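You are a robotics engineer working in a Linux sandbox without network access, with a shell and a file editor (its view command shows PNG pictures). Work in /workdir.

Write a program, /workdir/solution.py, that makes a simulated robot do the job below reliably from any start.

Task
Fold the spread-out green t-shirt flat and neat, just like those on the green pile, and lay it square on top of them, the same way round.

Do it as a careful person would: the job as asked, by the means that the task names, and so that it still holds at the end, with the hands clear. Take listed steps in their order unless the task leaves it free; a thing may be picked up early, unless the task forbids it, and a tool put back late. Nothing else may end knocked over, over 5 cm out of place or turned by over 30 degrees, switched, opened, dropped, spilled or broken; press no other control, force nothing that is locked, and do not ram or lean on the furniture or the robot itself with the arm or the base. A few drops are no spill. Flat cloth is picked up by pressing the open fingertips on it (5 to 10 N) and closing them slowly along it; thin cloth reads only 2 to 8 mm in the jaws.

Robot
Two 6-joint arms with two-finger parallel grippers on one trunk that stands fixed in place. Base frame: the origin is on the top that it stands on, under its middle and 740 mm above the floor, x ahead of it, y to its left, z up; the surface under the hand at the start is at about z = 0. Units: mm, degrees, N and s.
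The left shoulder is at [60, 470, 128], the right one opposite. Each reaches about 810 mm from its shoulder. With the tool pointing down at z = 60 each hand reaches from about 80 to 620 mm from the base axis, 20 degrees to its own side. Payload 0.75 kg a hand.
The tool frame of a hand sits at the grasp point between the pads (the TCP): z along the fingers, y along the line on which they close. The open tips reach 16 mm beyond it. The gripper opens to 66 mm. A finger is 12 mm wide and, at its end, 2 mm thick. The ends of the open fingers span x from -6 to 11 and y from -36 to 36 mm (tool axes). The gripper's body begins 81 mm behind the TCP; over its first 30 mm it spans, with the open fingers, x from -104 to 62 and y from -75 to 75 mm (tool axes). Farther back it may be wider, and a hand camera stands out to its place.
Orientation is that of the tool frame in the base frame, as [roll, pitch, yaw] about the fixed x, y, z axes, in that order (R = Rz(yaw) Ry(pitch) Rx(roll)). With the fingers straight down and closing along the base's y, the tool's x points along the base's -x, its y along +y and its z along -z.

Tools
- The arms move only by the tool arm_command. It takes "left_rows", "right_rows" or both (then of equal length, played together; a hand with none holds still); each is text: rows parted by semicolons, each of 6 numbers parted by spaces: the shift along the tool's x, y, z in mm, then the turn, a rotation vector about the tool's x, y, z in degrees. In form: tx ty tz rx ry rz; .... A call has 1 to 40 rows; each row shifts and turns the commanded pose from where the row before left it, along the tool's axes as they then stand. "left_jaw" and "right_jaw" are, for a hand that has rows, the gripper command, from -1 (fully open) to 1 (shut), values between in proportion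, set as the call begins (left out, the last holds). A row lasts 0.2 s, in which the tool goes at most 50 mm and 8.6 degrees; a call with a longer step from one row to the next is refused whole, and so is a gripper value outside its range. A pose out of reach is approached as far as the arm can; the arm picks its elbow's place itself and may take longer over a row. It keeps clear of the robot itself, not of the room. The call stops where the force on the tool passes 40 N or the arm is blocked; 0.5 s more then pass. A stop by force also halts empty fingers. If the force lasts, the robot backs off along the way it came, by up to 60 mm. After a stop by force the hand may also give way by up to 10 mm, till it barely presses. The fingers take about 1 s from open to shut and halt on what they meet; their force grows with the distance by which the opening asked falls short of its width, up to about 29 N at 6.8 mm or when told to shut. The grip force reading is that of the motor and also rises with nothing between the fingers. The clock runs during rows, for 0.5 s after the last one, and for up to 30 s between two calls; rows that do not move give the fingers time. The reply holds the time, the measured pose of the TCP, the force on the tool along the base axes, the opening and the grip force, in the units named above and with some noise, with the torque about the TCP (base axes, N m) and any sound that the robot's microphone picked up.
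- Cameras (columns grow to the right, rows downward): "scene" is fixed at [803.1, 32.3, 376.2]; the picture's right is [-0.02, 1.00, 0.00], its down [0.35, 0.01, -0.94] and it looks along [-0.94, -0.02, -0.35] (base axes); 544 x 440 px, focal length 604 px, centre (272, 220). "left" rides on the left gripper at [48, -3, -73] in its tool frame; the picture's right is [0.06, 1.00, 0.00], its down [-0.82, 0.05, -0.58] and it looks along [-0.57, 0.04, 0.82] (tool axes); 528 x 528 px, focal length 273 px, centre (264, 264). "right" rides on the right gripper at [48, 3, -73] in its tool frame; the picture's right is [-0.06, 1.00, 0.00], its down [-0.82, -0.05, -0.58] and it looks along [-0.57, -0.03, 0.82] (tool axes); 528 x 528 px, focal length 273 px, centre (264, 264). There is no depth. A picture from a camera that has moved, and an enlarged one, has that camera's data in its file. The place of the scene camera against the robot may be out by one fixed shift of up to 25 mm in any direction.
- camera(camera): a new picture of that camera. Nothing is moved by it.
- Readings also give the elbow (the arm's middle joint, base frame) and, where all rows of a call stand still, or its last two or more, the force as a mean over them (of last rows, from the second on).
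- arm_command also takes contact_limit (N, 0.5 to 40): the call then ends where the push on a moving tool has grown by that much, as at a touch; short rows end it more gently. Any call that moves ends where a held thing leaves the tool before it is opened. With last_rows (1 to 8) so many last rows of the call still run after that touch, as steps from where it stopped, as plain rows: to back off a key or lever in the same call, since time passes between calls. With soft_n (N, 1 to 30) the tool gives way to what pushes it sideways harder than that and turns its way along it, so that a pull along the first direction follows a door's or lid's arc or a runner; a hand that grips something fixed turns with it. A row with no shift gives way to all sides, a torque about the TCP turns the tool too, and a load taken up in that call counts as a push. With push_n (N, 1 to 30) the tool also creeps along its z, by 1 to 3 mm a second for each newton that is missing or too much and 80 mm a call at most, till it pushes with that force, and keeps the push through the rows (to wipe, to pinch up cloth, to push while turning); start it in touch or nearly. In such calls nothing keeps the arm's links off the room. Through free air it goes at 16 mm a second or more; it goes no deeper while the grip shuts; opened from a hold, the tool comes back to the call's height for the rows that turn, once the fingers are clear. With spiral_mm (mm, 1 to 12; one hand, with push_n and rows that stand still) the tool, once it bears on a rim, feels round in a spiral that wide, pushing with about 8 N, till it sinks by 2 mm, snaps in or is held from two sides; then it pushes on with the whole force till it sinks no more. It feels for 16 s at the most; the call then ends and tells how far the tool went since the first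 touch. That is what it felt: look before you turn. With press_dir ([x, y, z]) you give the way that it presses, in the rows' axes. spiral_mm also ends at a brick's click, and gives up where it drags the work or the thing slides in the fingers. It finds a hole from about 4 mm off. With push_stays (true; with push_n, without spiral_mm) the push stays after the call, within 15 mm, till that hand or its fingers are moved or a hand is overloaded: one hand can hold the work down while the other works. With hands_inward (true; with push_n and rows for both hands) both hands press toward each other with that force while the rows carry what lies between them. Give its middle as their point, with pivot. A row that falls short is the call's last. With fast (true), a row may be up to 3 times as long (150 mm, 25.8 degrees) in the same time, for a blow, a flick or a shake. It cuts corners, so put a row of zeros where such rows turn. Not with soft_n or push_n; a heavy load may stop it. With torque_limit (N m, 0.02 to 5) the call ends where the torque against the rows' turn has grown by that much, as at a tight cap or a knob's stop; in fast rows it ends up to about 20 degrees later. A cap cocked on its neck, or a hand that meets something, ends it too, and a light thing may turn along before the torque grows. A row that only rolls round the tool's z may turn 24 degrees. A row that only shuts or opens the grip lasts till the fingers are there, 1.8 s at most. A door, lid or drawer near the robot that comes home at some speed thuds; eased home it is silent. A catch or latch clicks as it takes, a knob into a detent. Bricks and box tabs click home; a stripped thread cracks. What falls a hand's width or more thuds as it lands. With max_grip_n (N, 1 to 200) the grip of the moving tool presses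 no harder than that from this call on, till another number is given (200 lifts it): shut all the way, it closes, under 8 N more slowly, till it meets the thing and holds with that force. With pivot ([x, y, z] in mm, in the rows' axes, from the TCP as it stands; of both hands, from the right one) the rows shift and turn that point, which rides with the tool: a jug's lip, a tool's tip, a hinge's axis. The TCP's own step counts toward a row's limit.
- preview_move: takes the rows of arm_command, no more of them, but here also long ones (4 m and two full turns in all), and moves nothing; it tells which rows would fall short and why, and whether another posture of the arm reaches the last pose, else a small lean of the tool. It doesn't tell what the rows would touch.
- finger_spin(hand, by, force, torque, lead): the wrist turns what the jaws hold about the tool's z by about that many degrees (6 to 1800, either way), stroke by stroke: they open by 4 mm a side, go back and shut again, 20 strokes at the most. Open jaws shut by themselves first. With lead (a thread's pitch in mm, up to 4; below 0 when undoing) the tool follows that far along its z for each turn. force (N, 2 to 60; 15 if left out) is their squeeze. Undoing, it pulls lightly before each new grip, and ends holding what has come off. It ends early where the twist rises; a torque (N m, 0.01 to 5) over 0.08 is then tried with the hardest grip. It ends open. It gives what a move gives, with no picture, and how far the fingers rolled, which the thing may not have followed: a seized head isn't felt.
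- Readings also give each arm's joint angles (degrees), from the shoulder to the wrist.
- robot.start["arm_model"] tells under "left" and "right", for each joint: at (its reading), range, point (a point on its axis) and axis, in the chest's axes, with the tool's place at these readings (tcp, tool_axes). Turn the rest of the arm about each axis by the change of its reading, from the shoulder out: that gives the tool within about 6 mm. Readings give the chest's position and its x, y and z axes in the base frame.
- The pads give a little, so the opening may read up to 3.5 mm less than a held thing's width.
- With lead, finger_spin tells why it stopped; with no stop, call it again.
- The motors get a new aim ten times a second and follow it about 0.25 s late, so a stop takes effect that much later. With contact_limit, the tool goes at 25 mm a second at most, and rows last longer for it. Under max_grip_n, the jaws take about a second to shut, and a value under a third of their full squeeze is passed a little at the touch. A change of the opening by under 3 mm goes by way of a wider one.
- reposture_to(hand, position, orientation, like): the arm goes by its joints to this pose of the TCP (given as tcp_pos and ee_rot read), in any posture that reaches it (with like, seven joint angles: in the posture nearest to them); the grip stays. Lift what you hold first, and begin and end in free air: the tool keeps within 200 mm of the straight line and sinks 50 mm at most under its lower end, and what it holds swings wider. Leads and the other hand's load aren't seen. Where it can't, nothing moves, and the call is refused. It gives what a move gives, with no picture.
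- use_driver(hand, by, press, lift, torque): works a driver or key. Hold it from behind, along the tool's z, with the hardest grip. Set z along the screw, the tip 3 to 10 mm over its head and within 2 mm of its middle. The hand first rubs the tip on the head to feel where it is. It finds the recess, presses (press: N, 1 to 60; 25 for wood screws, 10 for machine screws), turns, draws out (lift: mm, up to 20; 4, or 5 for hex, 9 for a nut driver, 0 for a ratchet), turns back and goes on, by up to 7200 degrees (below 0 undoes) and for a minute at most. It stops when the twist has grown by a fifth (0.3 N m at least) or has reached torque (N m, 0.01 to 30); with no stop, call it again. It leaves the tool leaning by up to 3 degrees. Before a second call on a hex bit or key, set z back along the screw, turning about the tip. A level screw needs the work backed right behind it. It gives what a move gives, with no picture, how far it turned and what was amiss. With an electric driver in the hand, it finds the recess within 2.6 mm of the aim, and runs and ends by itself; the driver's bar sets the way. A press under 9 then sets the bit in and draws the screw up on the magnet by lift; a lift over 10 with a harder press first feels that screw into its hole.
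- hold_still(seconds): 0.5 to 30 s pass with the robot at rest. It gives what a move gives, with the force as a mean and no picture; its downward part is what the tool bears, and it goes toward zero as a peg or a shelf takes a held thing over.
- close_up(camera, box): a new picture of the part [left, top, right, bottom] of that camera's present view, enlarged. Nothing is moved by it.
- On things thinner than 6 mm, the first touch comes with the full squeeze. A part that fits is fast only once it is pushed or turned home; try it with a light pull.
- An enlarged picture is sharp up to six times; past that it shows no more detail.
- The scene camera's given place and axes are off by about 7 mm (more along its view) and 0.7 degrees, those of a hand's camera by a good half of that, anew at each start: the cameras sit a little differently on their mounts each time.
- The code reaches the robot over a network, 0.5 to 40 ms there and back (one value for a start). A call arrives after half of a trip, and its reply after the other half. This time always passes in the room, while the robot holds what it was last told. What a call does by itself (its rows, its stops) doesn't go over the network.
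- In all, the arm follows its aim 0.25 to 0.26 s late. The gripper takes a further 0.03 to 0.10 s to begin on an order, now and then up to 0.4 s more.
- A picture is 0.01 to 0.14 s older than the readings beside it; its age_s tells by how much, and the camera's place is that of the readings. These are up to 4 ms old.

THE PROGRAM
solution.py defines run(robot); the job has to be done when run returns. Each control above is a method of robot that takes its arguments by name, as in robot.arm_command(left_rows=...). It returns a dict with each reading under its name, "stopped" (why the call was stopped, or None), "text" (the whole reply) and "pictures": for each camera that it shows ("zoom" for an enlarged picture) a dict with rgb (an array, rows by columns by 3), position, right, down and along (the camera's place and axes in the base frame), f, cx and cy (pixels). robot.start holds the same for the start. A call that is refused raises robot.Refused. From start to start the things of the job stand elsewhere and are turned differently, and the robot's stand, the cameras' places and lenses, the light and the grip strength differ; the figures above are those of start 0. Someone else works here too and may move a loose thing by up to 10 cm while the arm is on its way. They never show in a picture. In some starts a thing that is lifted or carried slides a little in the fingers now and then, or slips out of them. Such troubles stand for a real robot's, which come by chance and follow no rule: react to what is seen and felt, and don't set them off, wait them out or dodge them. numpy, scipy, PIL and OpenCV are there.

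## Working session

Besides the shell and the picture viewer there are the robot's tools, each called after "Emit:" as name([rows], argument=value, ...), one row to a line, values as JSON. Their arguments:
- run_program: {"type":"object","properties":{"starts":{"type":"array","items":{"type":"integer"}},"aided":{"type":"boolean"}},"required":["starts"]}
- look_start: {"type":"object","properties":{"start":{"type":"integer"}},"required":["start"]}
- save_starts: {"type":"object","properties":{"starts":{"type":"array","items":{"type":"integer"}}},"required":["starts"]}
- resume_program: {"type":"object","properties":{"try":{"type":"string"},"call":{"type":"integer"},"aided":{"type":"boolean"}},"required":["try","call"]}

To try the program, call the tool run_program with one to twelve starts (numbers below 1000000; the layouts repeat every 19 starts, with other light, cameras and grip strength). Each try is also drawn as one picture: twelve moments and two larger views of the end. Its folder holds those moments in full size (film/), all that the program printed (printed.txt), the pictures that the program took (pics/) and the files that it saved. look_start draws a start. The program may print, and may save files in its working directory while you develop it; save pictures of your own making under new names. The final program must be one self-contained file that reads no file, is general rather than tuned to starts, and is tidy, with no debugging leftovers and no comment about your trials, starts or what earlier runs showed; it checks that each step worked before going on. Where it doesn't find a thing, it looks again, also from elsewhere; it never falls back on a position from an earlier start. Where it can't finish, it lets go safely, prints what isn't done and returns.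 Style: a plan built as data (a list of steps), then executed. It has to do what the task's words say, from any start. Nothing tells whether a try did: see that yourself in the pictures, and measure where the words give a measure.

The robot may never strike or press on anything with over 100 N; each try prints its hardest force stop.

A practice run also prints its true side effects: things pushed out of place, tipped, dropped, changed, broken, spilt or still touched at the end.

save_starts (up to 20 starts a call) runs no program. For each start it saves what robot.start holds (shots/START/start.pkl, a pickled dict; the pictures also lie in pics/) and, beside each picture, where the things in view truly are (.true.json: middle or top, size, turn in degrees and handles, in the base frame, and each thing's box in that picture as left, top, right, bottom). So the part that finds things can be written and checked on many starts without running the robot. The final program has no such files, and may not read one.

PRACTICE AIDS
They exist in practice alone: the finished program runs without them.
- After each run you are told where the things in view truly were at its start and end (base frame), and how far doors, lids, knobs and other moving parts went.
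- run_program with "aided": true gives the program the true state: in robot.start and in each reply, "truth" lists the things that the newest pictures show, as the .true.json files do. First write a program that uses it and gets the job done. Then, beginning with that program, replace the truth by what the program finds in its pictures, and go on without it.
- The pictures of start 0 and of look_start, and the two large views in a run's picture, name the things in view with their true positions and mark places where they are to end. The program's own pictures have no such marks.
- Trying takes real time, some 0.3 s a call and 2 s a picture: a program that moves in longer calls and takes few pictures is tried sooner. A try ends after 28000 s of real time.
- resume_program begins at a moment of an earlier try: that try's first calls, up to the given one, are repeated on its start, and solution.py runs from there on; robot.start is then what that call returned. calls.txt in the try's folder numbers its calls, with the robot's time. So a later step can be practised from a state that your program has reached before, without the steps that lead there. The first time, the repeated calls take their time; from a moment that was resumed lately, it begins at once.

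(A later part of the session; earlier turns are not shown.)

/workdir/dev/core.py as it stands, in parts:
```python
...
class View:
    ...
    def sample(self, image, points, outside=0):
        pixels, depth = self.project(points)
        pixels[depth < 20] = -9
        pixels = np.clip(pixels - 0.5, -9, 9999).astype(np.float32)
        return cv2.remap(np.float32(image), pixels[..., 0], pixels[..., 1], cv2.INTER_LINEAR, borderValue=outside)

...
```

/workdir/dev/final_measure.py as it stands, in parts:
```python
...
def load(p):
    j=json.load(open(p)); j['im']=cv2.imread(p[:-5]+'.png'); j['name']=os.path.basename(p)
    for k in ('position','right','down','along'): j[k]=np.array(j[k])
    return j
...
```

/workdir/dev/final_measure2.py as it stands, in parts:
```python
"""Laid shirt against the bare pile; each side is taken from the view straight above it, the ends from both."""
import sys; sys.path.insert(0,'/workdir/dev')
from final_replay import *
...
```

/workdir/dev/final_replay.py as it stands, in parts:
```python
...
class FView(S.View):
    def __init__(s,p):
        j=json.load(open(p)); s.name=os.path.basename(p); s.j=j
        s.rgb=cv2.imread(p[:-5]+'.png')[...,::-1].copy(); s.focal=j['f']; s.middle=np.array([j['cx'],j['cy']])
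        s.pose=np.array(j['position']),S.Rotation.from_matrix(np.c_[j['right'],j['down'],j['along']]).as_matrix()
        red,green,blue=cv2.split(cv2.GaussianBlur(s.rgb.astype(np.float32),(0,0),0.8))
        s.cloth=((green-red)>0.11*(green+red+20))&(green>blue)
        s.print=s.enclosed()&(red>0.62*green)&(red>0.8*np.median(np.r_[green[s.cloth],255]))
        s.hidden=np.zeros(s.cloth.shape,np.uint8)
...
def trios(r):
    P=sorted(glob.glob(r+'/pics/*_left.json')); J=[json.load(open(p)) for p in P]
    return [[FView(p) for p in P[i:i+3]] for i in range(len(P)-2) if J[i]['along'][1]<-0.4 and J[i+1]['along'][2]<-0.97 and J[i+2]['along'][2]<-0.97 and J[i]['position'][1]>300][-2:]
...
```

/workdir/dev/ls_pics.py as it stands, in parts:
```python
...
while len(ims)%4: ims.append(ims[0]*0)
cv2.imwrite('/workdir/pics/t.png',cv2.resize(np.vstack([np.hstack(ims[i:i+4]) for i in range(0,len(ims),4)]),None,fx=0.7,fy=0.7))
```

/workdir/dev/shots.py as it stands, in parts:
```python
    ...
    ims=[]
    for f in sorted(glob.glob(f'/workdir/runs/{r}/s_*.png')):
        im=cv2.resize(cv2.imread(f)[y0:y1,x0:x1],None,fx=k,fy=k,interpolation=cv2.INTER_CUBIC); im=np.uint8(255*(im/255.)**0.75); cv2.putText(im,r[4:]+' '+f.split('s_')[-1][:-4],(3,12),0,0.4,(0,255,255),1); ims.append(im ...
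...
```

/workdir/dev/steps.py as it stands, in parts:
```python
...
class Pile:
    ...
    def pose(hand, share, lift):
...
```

View /workdir/pics/t_m1.png

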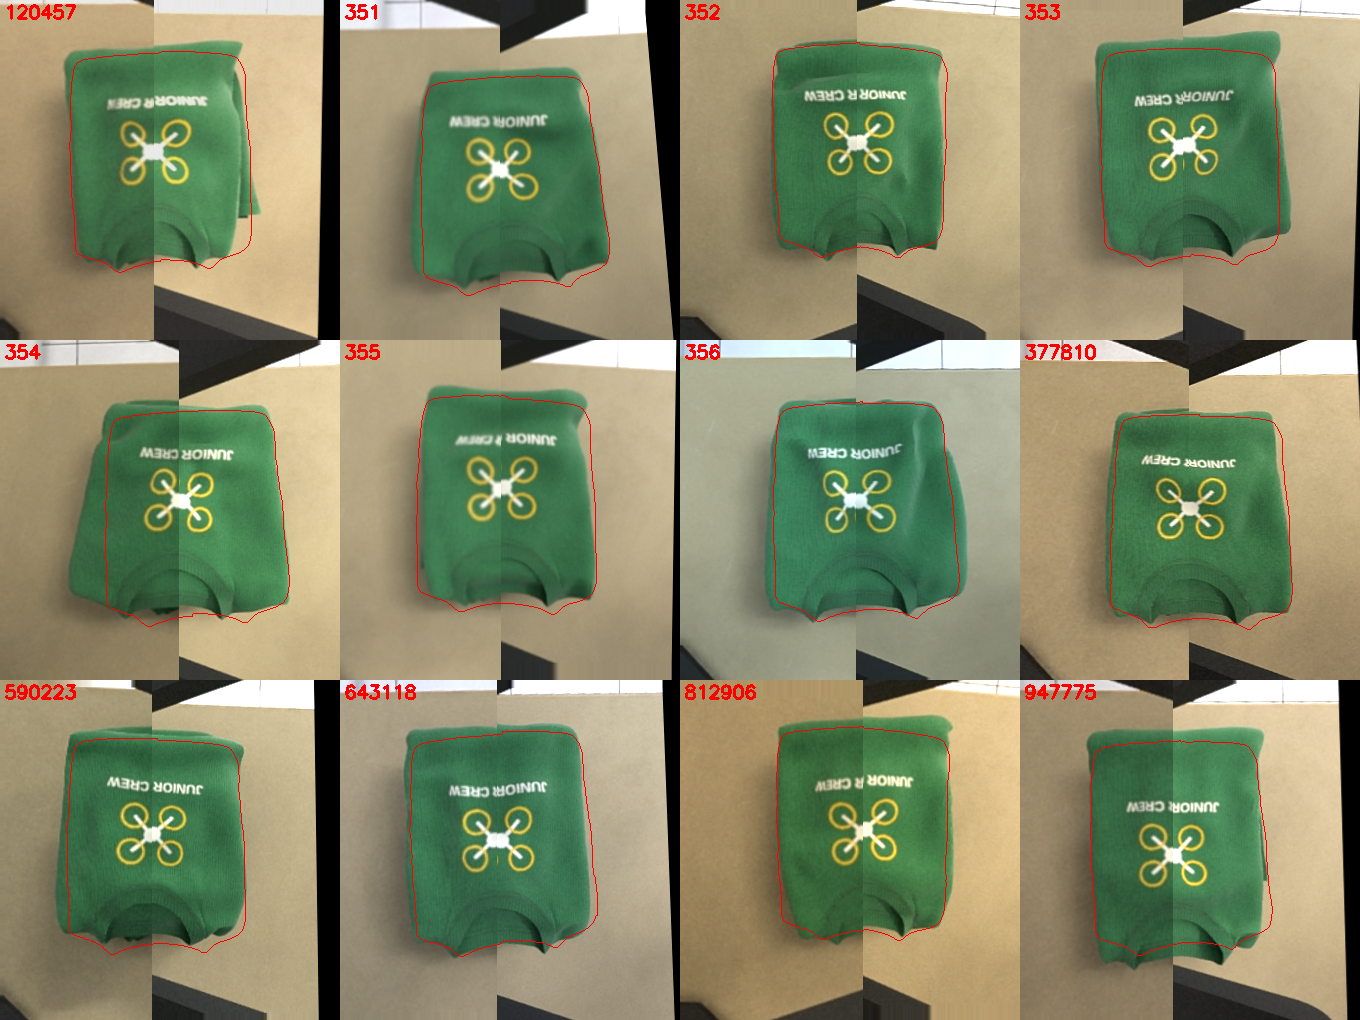

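View /workdir/pics/t_e1.png

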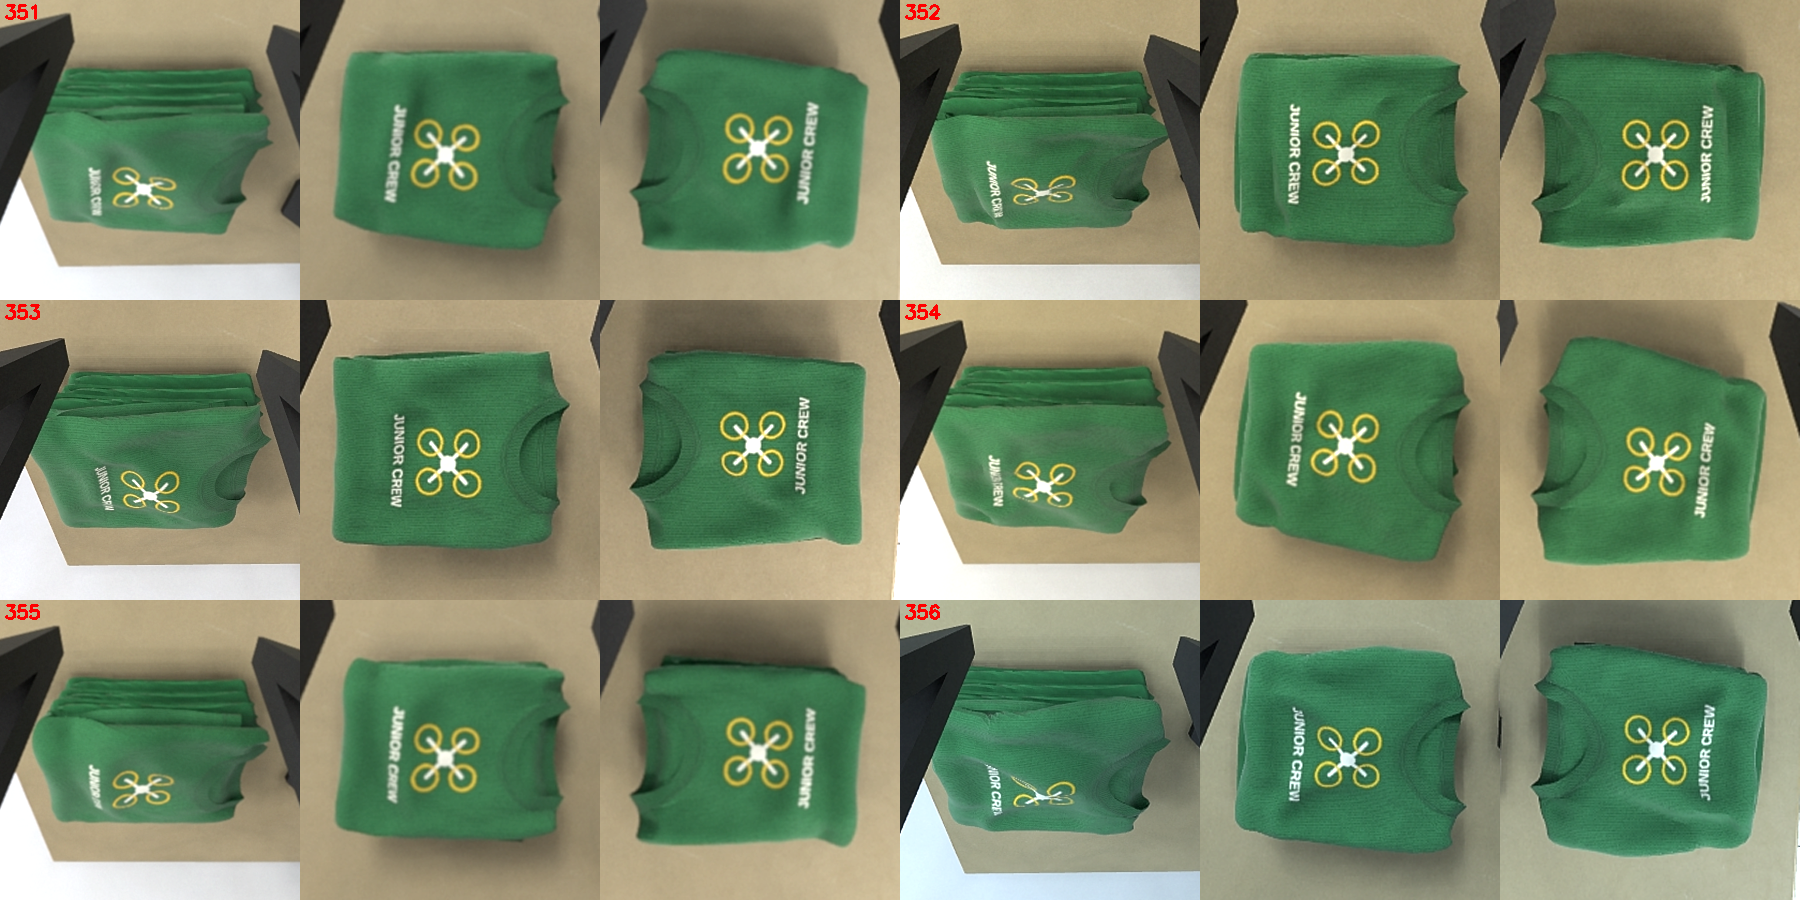

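View /workdir/pics/t_e2.png

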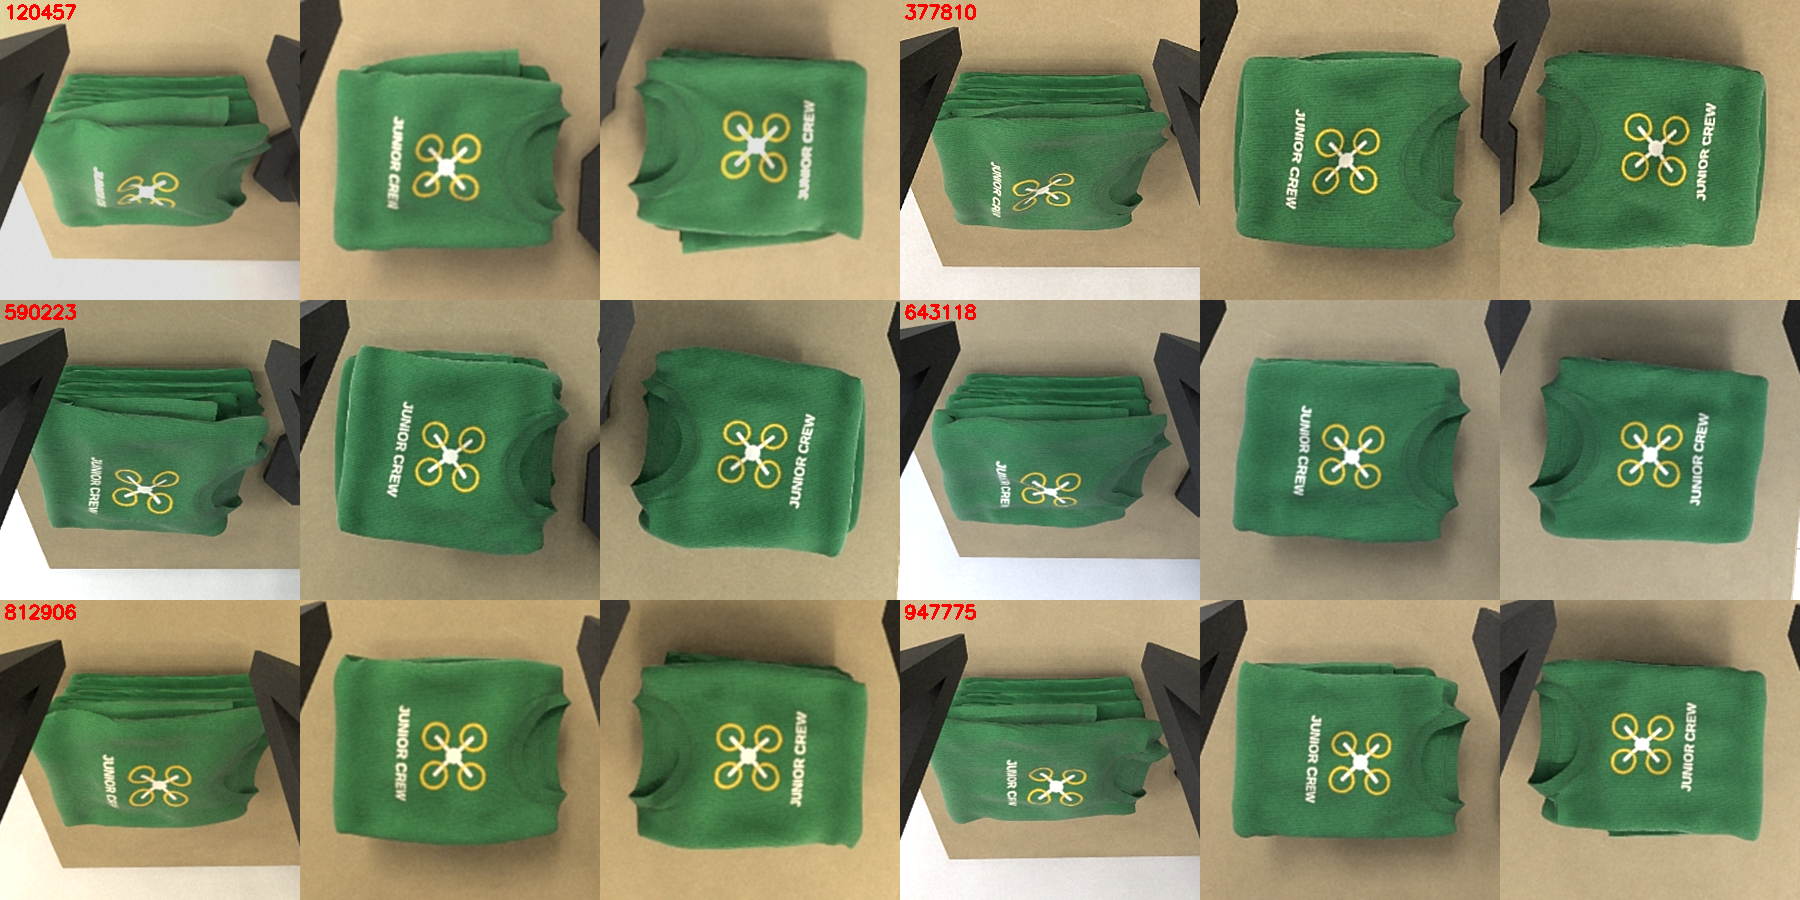

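```bash
cd /workdir && cat > dev/stages.py <<'E'
import sys; sys.path.insert(0,'/workdir/dev')
from final_replay import *
rows=[]
for r in sys.argv[1:]:
    d=glob.glob(f'/workdir/runs/{r}')[0]
    P=sorted(glob.glob(d+'/pics/*_left.json')+glob.glob(d+'/pics/*_right.json')); J=[json.load(open(p)) for p in P]
    ov=[i for i,j in enumerate(J) if j['position'][2]>400 and abs(abs(j['position'][1])-165)<40 and j['along'][2]<-0.9]
    groups=[]
    for i in ov:
        if groups and i-groups[-1][-1]==1 and len(groups[-1])<4: groups[-1].append(i)
        else: groups.append([i])
    tiles=[]
    for g in [g for g in groups if len(g)==4]:
        V=[FView(P[i]) for i in g]
        u,v=np.meshgrid(570-np.arange(360)*1.5,270-np.arange(360)*1.5,indexing='ij'); pts=np.dstack([u,v,np.full(u.shape,10.)])
        best=np.zeros(u.shape); im=np.zeros(u.shape+(3,))
        for w in V:
            hid=np.zeros(w.cloth.shape,np.uint8)
            for f in (S.FINGER_IN_PICTURE,S.FINGER_IN_PICTURE*[-1,1]+[1,0]): cv2.fillPoly(hid,[np.int32(f*528)],1)
            o=pts-w.pose[0]; s=(o[...,2]**2/(o*o).sum(-1))*(w.sample(hid,pts,1)==0)*(1.3 if 'left' in w.name else 1)
            c=np.dstack([w.sample(w.rgb[...,k],pts) for k in (2,1,0)]); m=s>best; im[m]=c[m]; best[m]=s[m]
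        im=np.uint8(np.clip(im*1.15,0,255)); cv2.putText(im,r.split('start')[1]+' '+V[0].name[:3],(5,20),0,0.6,(0,0,255),2); tiles.append(im)
    tiles=(tiles+[np.zeros((360,360,3),np.uint8)]*6)[:6]; rows.append(np.hstack(tiles))
cv2.imwrite('/workdir/pics/t.png',np.vstack(rows))
E
python3 dev/stages.py 066_start354 066_start947775 066_start120457 066_start352
```

```text
(no output)
```

View /workdir/pics/t.png

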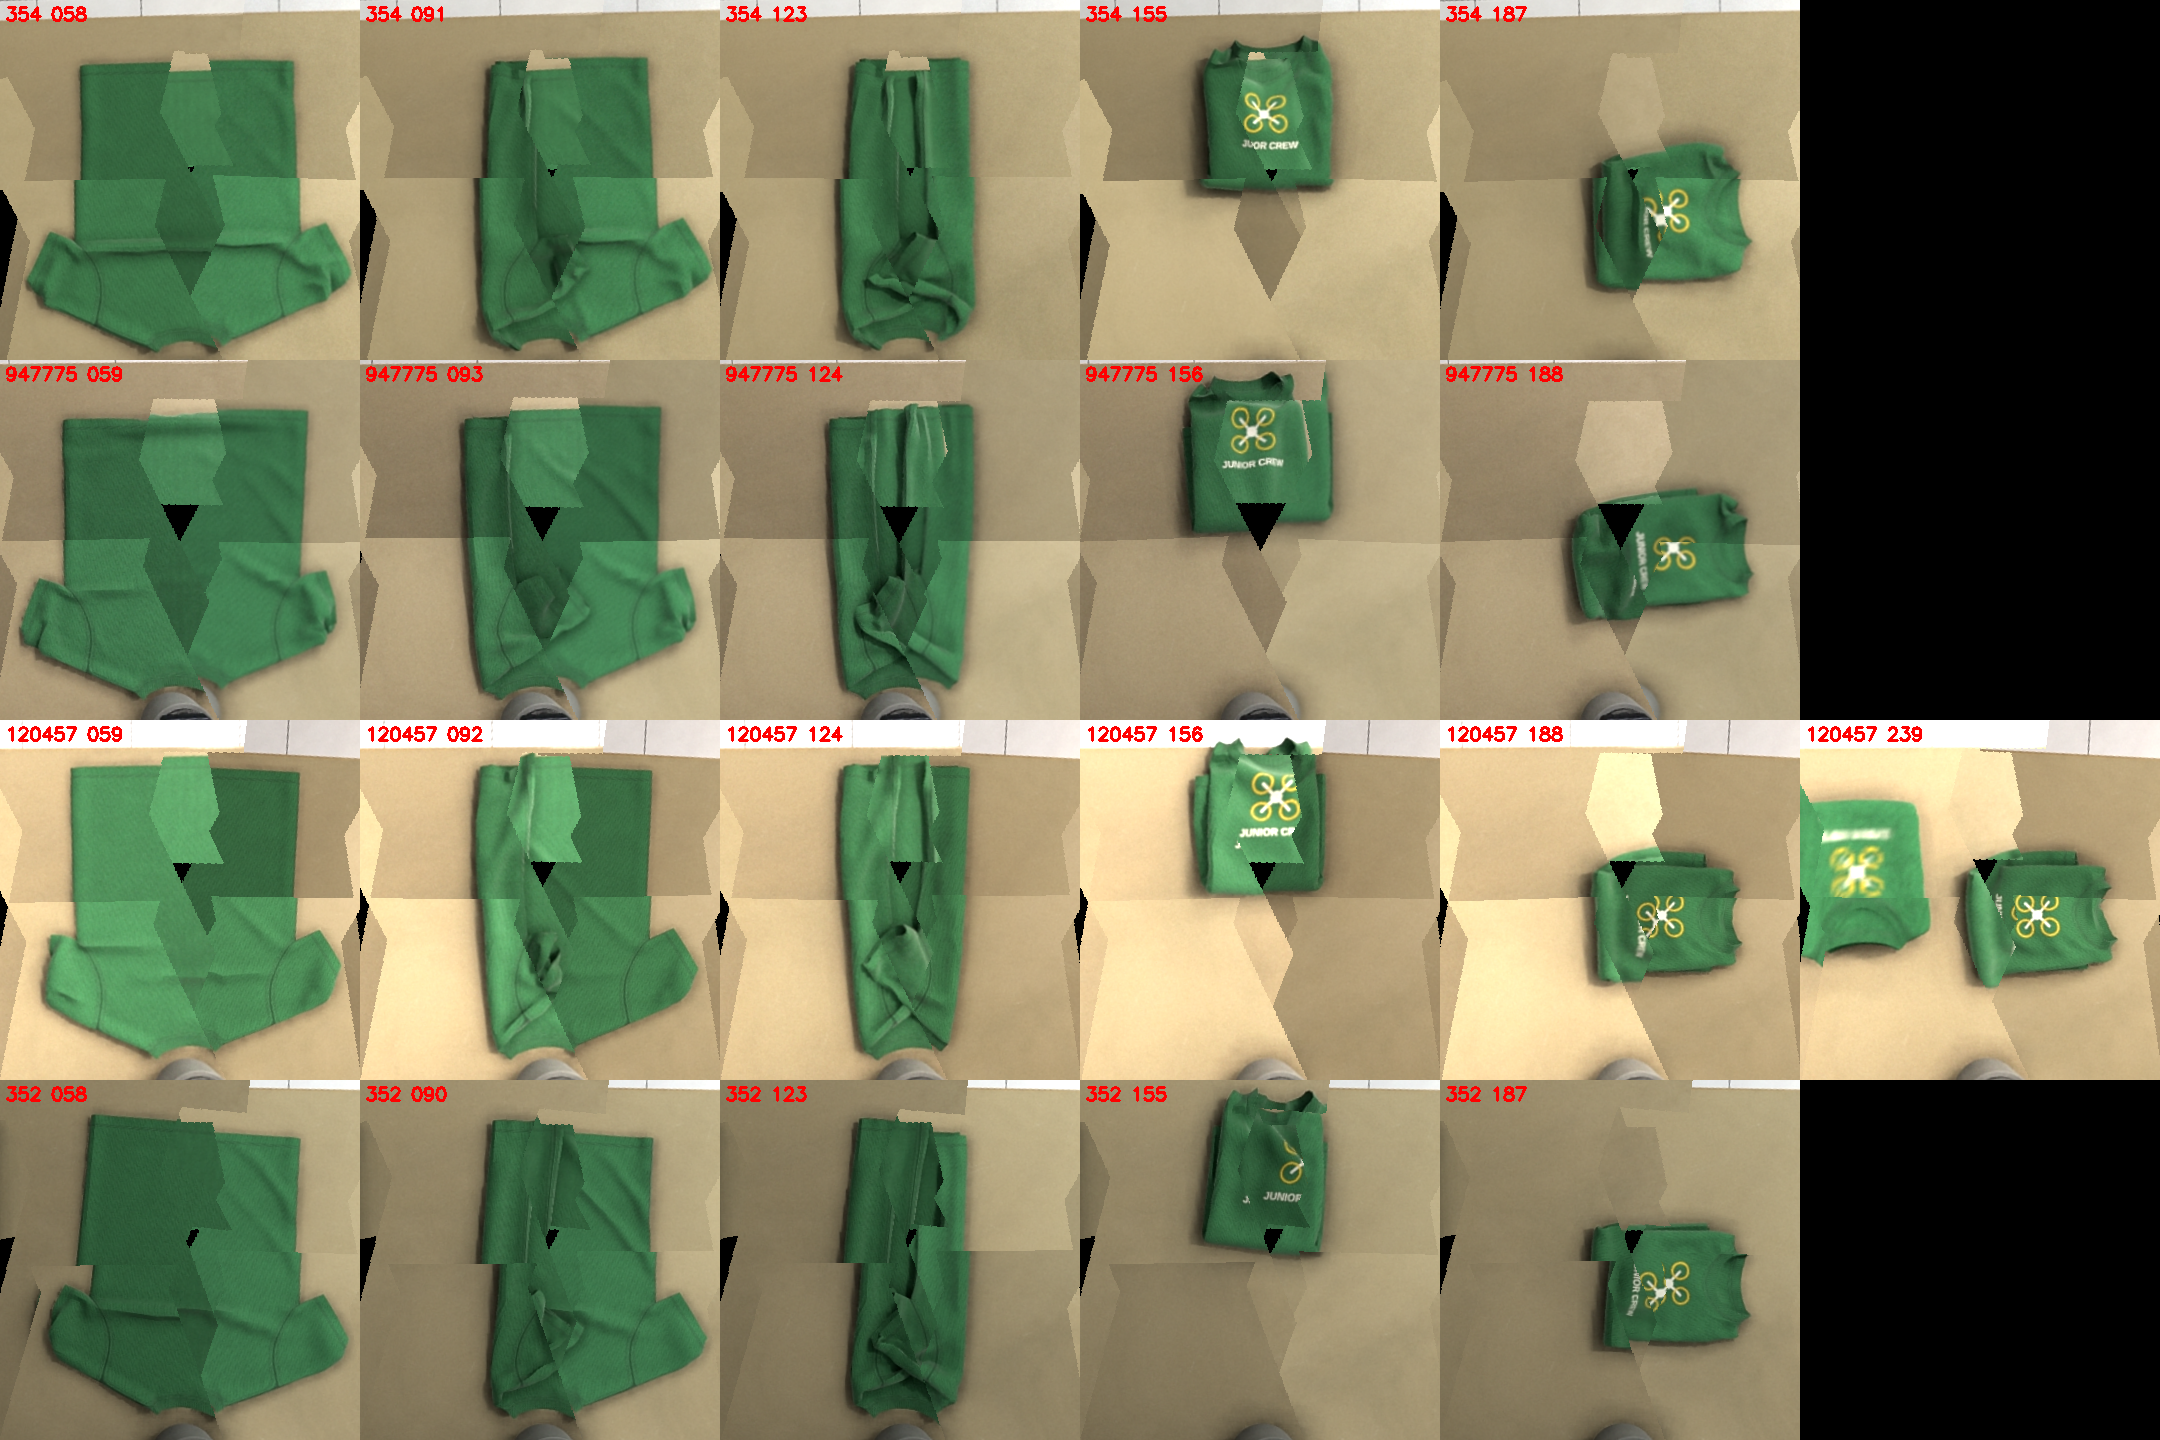

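```bash
cd /workdir; cmp solution.py dev/final_v4.py && echo same; wc -l solution.py; ls dev | head -80
```

```text
same
1234 solution.py
build.sh
check.sh
clear.py
cling_h.py
cling_lib.py
cling_test.py
cmp.py
core.py
core_v1.py
core_v2.py
core_v3.py
devlog.py
dry.py
ends.py
exp.py
final.sh
final_ends.py
final_exact.py
final_measure.py
final_measure2.py
final_replay.py
final_v1.py
final_v2.py
final_v3.py
final_v4.py
fit1.py
fit2.py
flaps.py
grips.py
lag.py
lag2.py
layers.py
lib0.py
limits.py
looks.py
ls_pics.py
mont.py
ortho.py
overlay.py
path.py
ps.py
push.py
replay.py
search1.py
search2.py
see.py
set.sh
shots.py
skew.py
skew2.py
stages.py
stat.py
steps.py
steps_v10.py
steps_v11.py
steps_v12.py
steps_v13.py
steps_v14.py
steps_v15_final3.py
steps_v2.py
steps_v3.py
steps_v4.py
steps_v5.py
steps_v6.py
steps_v7.py
steps_v8.py
steps_v9.py
t_over.py
t_pile.py
t_print.py
t_top.py
tops.py
views.pkl
views.py
vis.py
xs.py
```

```bash
cd /workdir; cat dev/final_measure2.py | head -80; for r in 047 048 066; do timeout 100 python3 dev/final_measure2.py $r; done
```

```text
"""Laid shirt against the bare pile; each side is taken from the view straight above it, the ends from both."""
import sys; sys.path.insert(0,'/workdir/dev')
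from final_replay import *
R=160
def grid(F,z):
    u,v=np.meshgrid(R-np.arange(2*R),R-np.arange(2*R),indexing='ij'); w=F.world(np.stack([u,v],-1)); return np.dstack([w,np.full(u.shape,z)])
def near(T,F,z):
    a,b=sorted(T[1:],key=lambda v:-v.pose[0][1]); g=grid(F,z)
    def get(v):
        filled=cv2.fillPoly(np.zeros(v.cloth.shape,np.uint8),v.outlines(),1); return v.sample(filled,g)>0.5,np.dstack([v.sample(v.rgb[...,k],g) for k in (2,1,0)])
    (ma,ia),(mb,ib)=get(a),get(b); m=np.hstack([ma[:,:R],mb[:,R:]]); n,l,st,_=cv2.connectedComponentsWithStats(np.uint8(m)); m=l==1+np.argmax(st[1:,4])
    return m,np.hstack([ia[:,:R],ib[:,R:]])
def sides(m):
    rows=np.arange(R-90,R+81); return np.array([R-np.argmax(m[r]) for r in rows]),np.array([2*R-1-np.argmax(m[r,::-1])-R for r in rows])
def box(m):
    ar=np.where(m.sum(1)>2)[0]; ac=np.where(m.sum(0)>2)[0]; return np.array([R-ar[0],ar[-1]-R,R-ac[0],ac[-1]-R])
tiles=[]; rows=[]
print('start | pile box | beyond it: rear collar left right | growth in width | width at rear, middle, shoulders')
for r in sorted(sum((glob.glob(f'/workdir/runs/{a}_start*') for a in sys.argv[1:]),[])):
    if not glob.glob(r+'/pics/*'): continue
    try:
        b,a=trios(r); sh,c=align(b,60)
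        for T in (b,a):
            for v,d in zip(T,sh): v.pose=(v.pose[0]+d,v.pose[1])
        F=S.Pile(b,c-[20,0],None).frame
    except Exception as e: print(r,e); continue
    pm,_=near(b,F,53); sm,im=near(a,F,73); p,s=box(pm),box(sm); L,Rr=sides(sm); w=L+Rr; pl,pr=sides(pm)
    row=np.r_[s-p,(s-p)[2:].sum(),w[:30].max(),w[70:100].max(),w[-45:].max(),(pl+pr).max()]; rows.append(row)
    print('%7s'%r.split('start')[1],'|',p[:2].sum(),p[2:].sum(),'|',s-p,'|',(s-p)[2:].sum(),'|',row[5:8],'pile',row[8])
    im=np.ascontiguousarray(np.uint8(np.clip(im*(125/np.median(im[sm][:,1]))**0.8,0,255)))
    cv2.drawContours(im,cv2.findContours(np.uint8(pm),cv2.RETR_EXTERNAL,cv2.CHAIN_APPROX_NONE)[0],-1,(0,0,255),1); cv2.putText(im,r.split('start')[1],(24,30),0,0.6,(0,0,255),2); tiles.append(im[10:-20,20:-20])
print('mean',np.mean(rows,0).round(1),'sd',np.std(rows,0).round(1))
for t,r in zip(tiles,range(99)): pass
while len(tiles)%6: tiles.append(np.zeros_like(tiles[0]))
cv2.imwrite('/workdir/pics/t.png',np.vstack([np.hstack(tiles[i:i+6]) for i in range(0,len(tiles),6)]))
start | pile box | beyond it: rear collar left right | growth in width | width at rear, middle, shoulders
    332 | 221 178 | [ 9 -6  2  1] | 3 | [173 177 181] pile 178
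    333 | 219 189 | [22  7 15  4] | 19 | [181 194 209] pile 190
    334 | 214 179 | [19 -7 -1 14] | 13 | [167 184 191] pile 179
    335 | 218 180 | [ 8 -2  7  4] | 11 | [175 187 191] pile 180
    336 | 220 178 | [ 4 -6  7  3] | 10 | [176 185 188] pile 178
    337 | 214 176 | [ 6 -5  9 -2] | 7 | [165 176 183] pile 176
    338 | 215 173 | [10 -2  1 10] | 11 | [172 180 183] pile 173
    339 | 218 181 | [9 6 3 2] | 5 | [169 182 185] pile 181
    340 | 216 179 | [18 -2 -2 15] | 13 | [183 188 192] pile 179
    341 | 226 185 | [10  2  0  5] | 5 | [177 185 189] pile 185
    342 | 225 183 | [7 6 0 5] | 5 | [177 182 189] pile 183
    346 | 221 179 | [ 8 -5  2  7] | 9 | [175 178 188] pile 179
mean [ 10.8  -1.2   3.6   5.7   9.2 174.2 183.2 189.1 180.1] sd [5.4 4.9 4.8 4.9 4.4 5.1 4.9 6.9 4.2]
start | pile box | beyond it: rear collar left right | growth in width | width at rear, middle, shoulders
/workdir/runs/048_start264733 not enough values to unpack (expected 2, got 1)
    343 | 226 185 | [ 5 -4  1  5] | 6 | [176 184 192] pile 185
    344 | 228 186 | [15  1 10  0] | 10 | [183 190 196] pile 186
    345 | 218 179 | [16 -8  1  8] | 9 | [172 180 188] pile 179
    347 | 227 185 | [ 9  5 -1  6] | 5 | [180 185 190] pile 185
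    348 | 214 176 | [13 -5 -1  7] | 6 | [175 175 175] pile 176
    349 | 219 177 | [ 7 -4  3  4] | 7 | [174 183 182] pile 177
    350 | 225 178 | [ 8 -4 -1  1] | 0 | [172 175 178] pile 178
 500011 | 214 176 | [ 7  3 14  1] | 15 | [175 183 190] pile 176
 731905 | 218 177 | [12 -2 10  2] | 12 | [174 183 188] pile 177
  88120 | 221 179 | [ 9 -1  1  7] | 8 | [173 180 187] pile 178
 999001 | 219 179 | [11 -3 -1  5] | 4 | [171 177 182] pile 179
mean [ 10.2  -2.    3.3   4.2   7.5 175.  181.4 186.2 179.6] sd [3.4 3.6 5.2 2.7 3.9 3.4 4.3 6.  3.6]
start | pile box | beyond it: rear collar left right | growth in width | width at rear, middle, shoulders
 120457 | 222 184 | [12 -1  0 18] | 18 | [179 192 201] pile 183
    351 | 219 177 | [10 -6  6  2] | 8 | [173 181 184] pile 177
    352 | 218 186 | [ 6 -2  2  2] | 4 | [169 179 189] pile 186
    353 | 222 186 | [16 -5  0 15] | 15 | [180 190 200] pile 186
    354 | 219 181 | [10 -5 35  0] | 35 | [183 207 216] pile 180
    355 | 224 178 | [13 -8 -1  2] | 1 | [170 175 178] pile 178
    356 | 226 185 | [ 7  4  4 14] | 18 | [177 195 203] pile 185
 377810 | 219 180 | [ 8 -4  2  2] | 4 | [172 184 184] pile 179
 590223 | 222 180 | [14 -9 10  5] | 15 | [182 192 195] pile 180
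 643118 | 226 184 | [15  5  1  0] | 1 | [177 181 185] pile 183
 812906 | 217 186 | [16 -1 -4  8] | 4 | [168 183 189] pile 186
 947775 | 216 176 | [17 13  0  7] | 7 | [176 179 182] pile 176
mean [ 12.   -1.6   4.6   6.2  10.8 175.5 186.5 192.2 181.6] sd [ 3.6  6.   9.8  6.   9.5  4.9  8.6 10.6  3.5]
```

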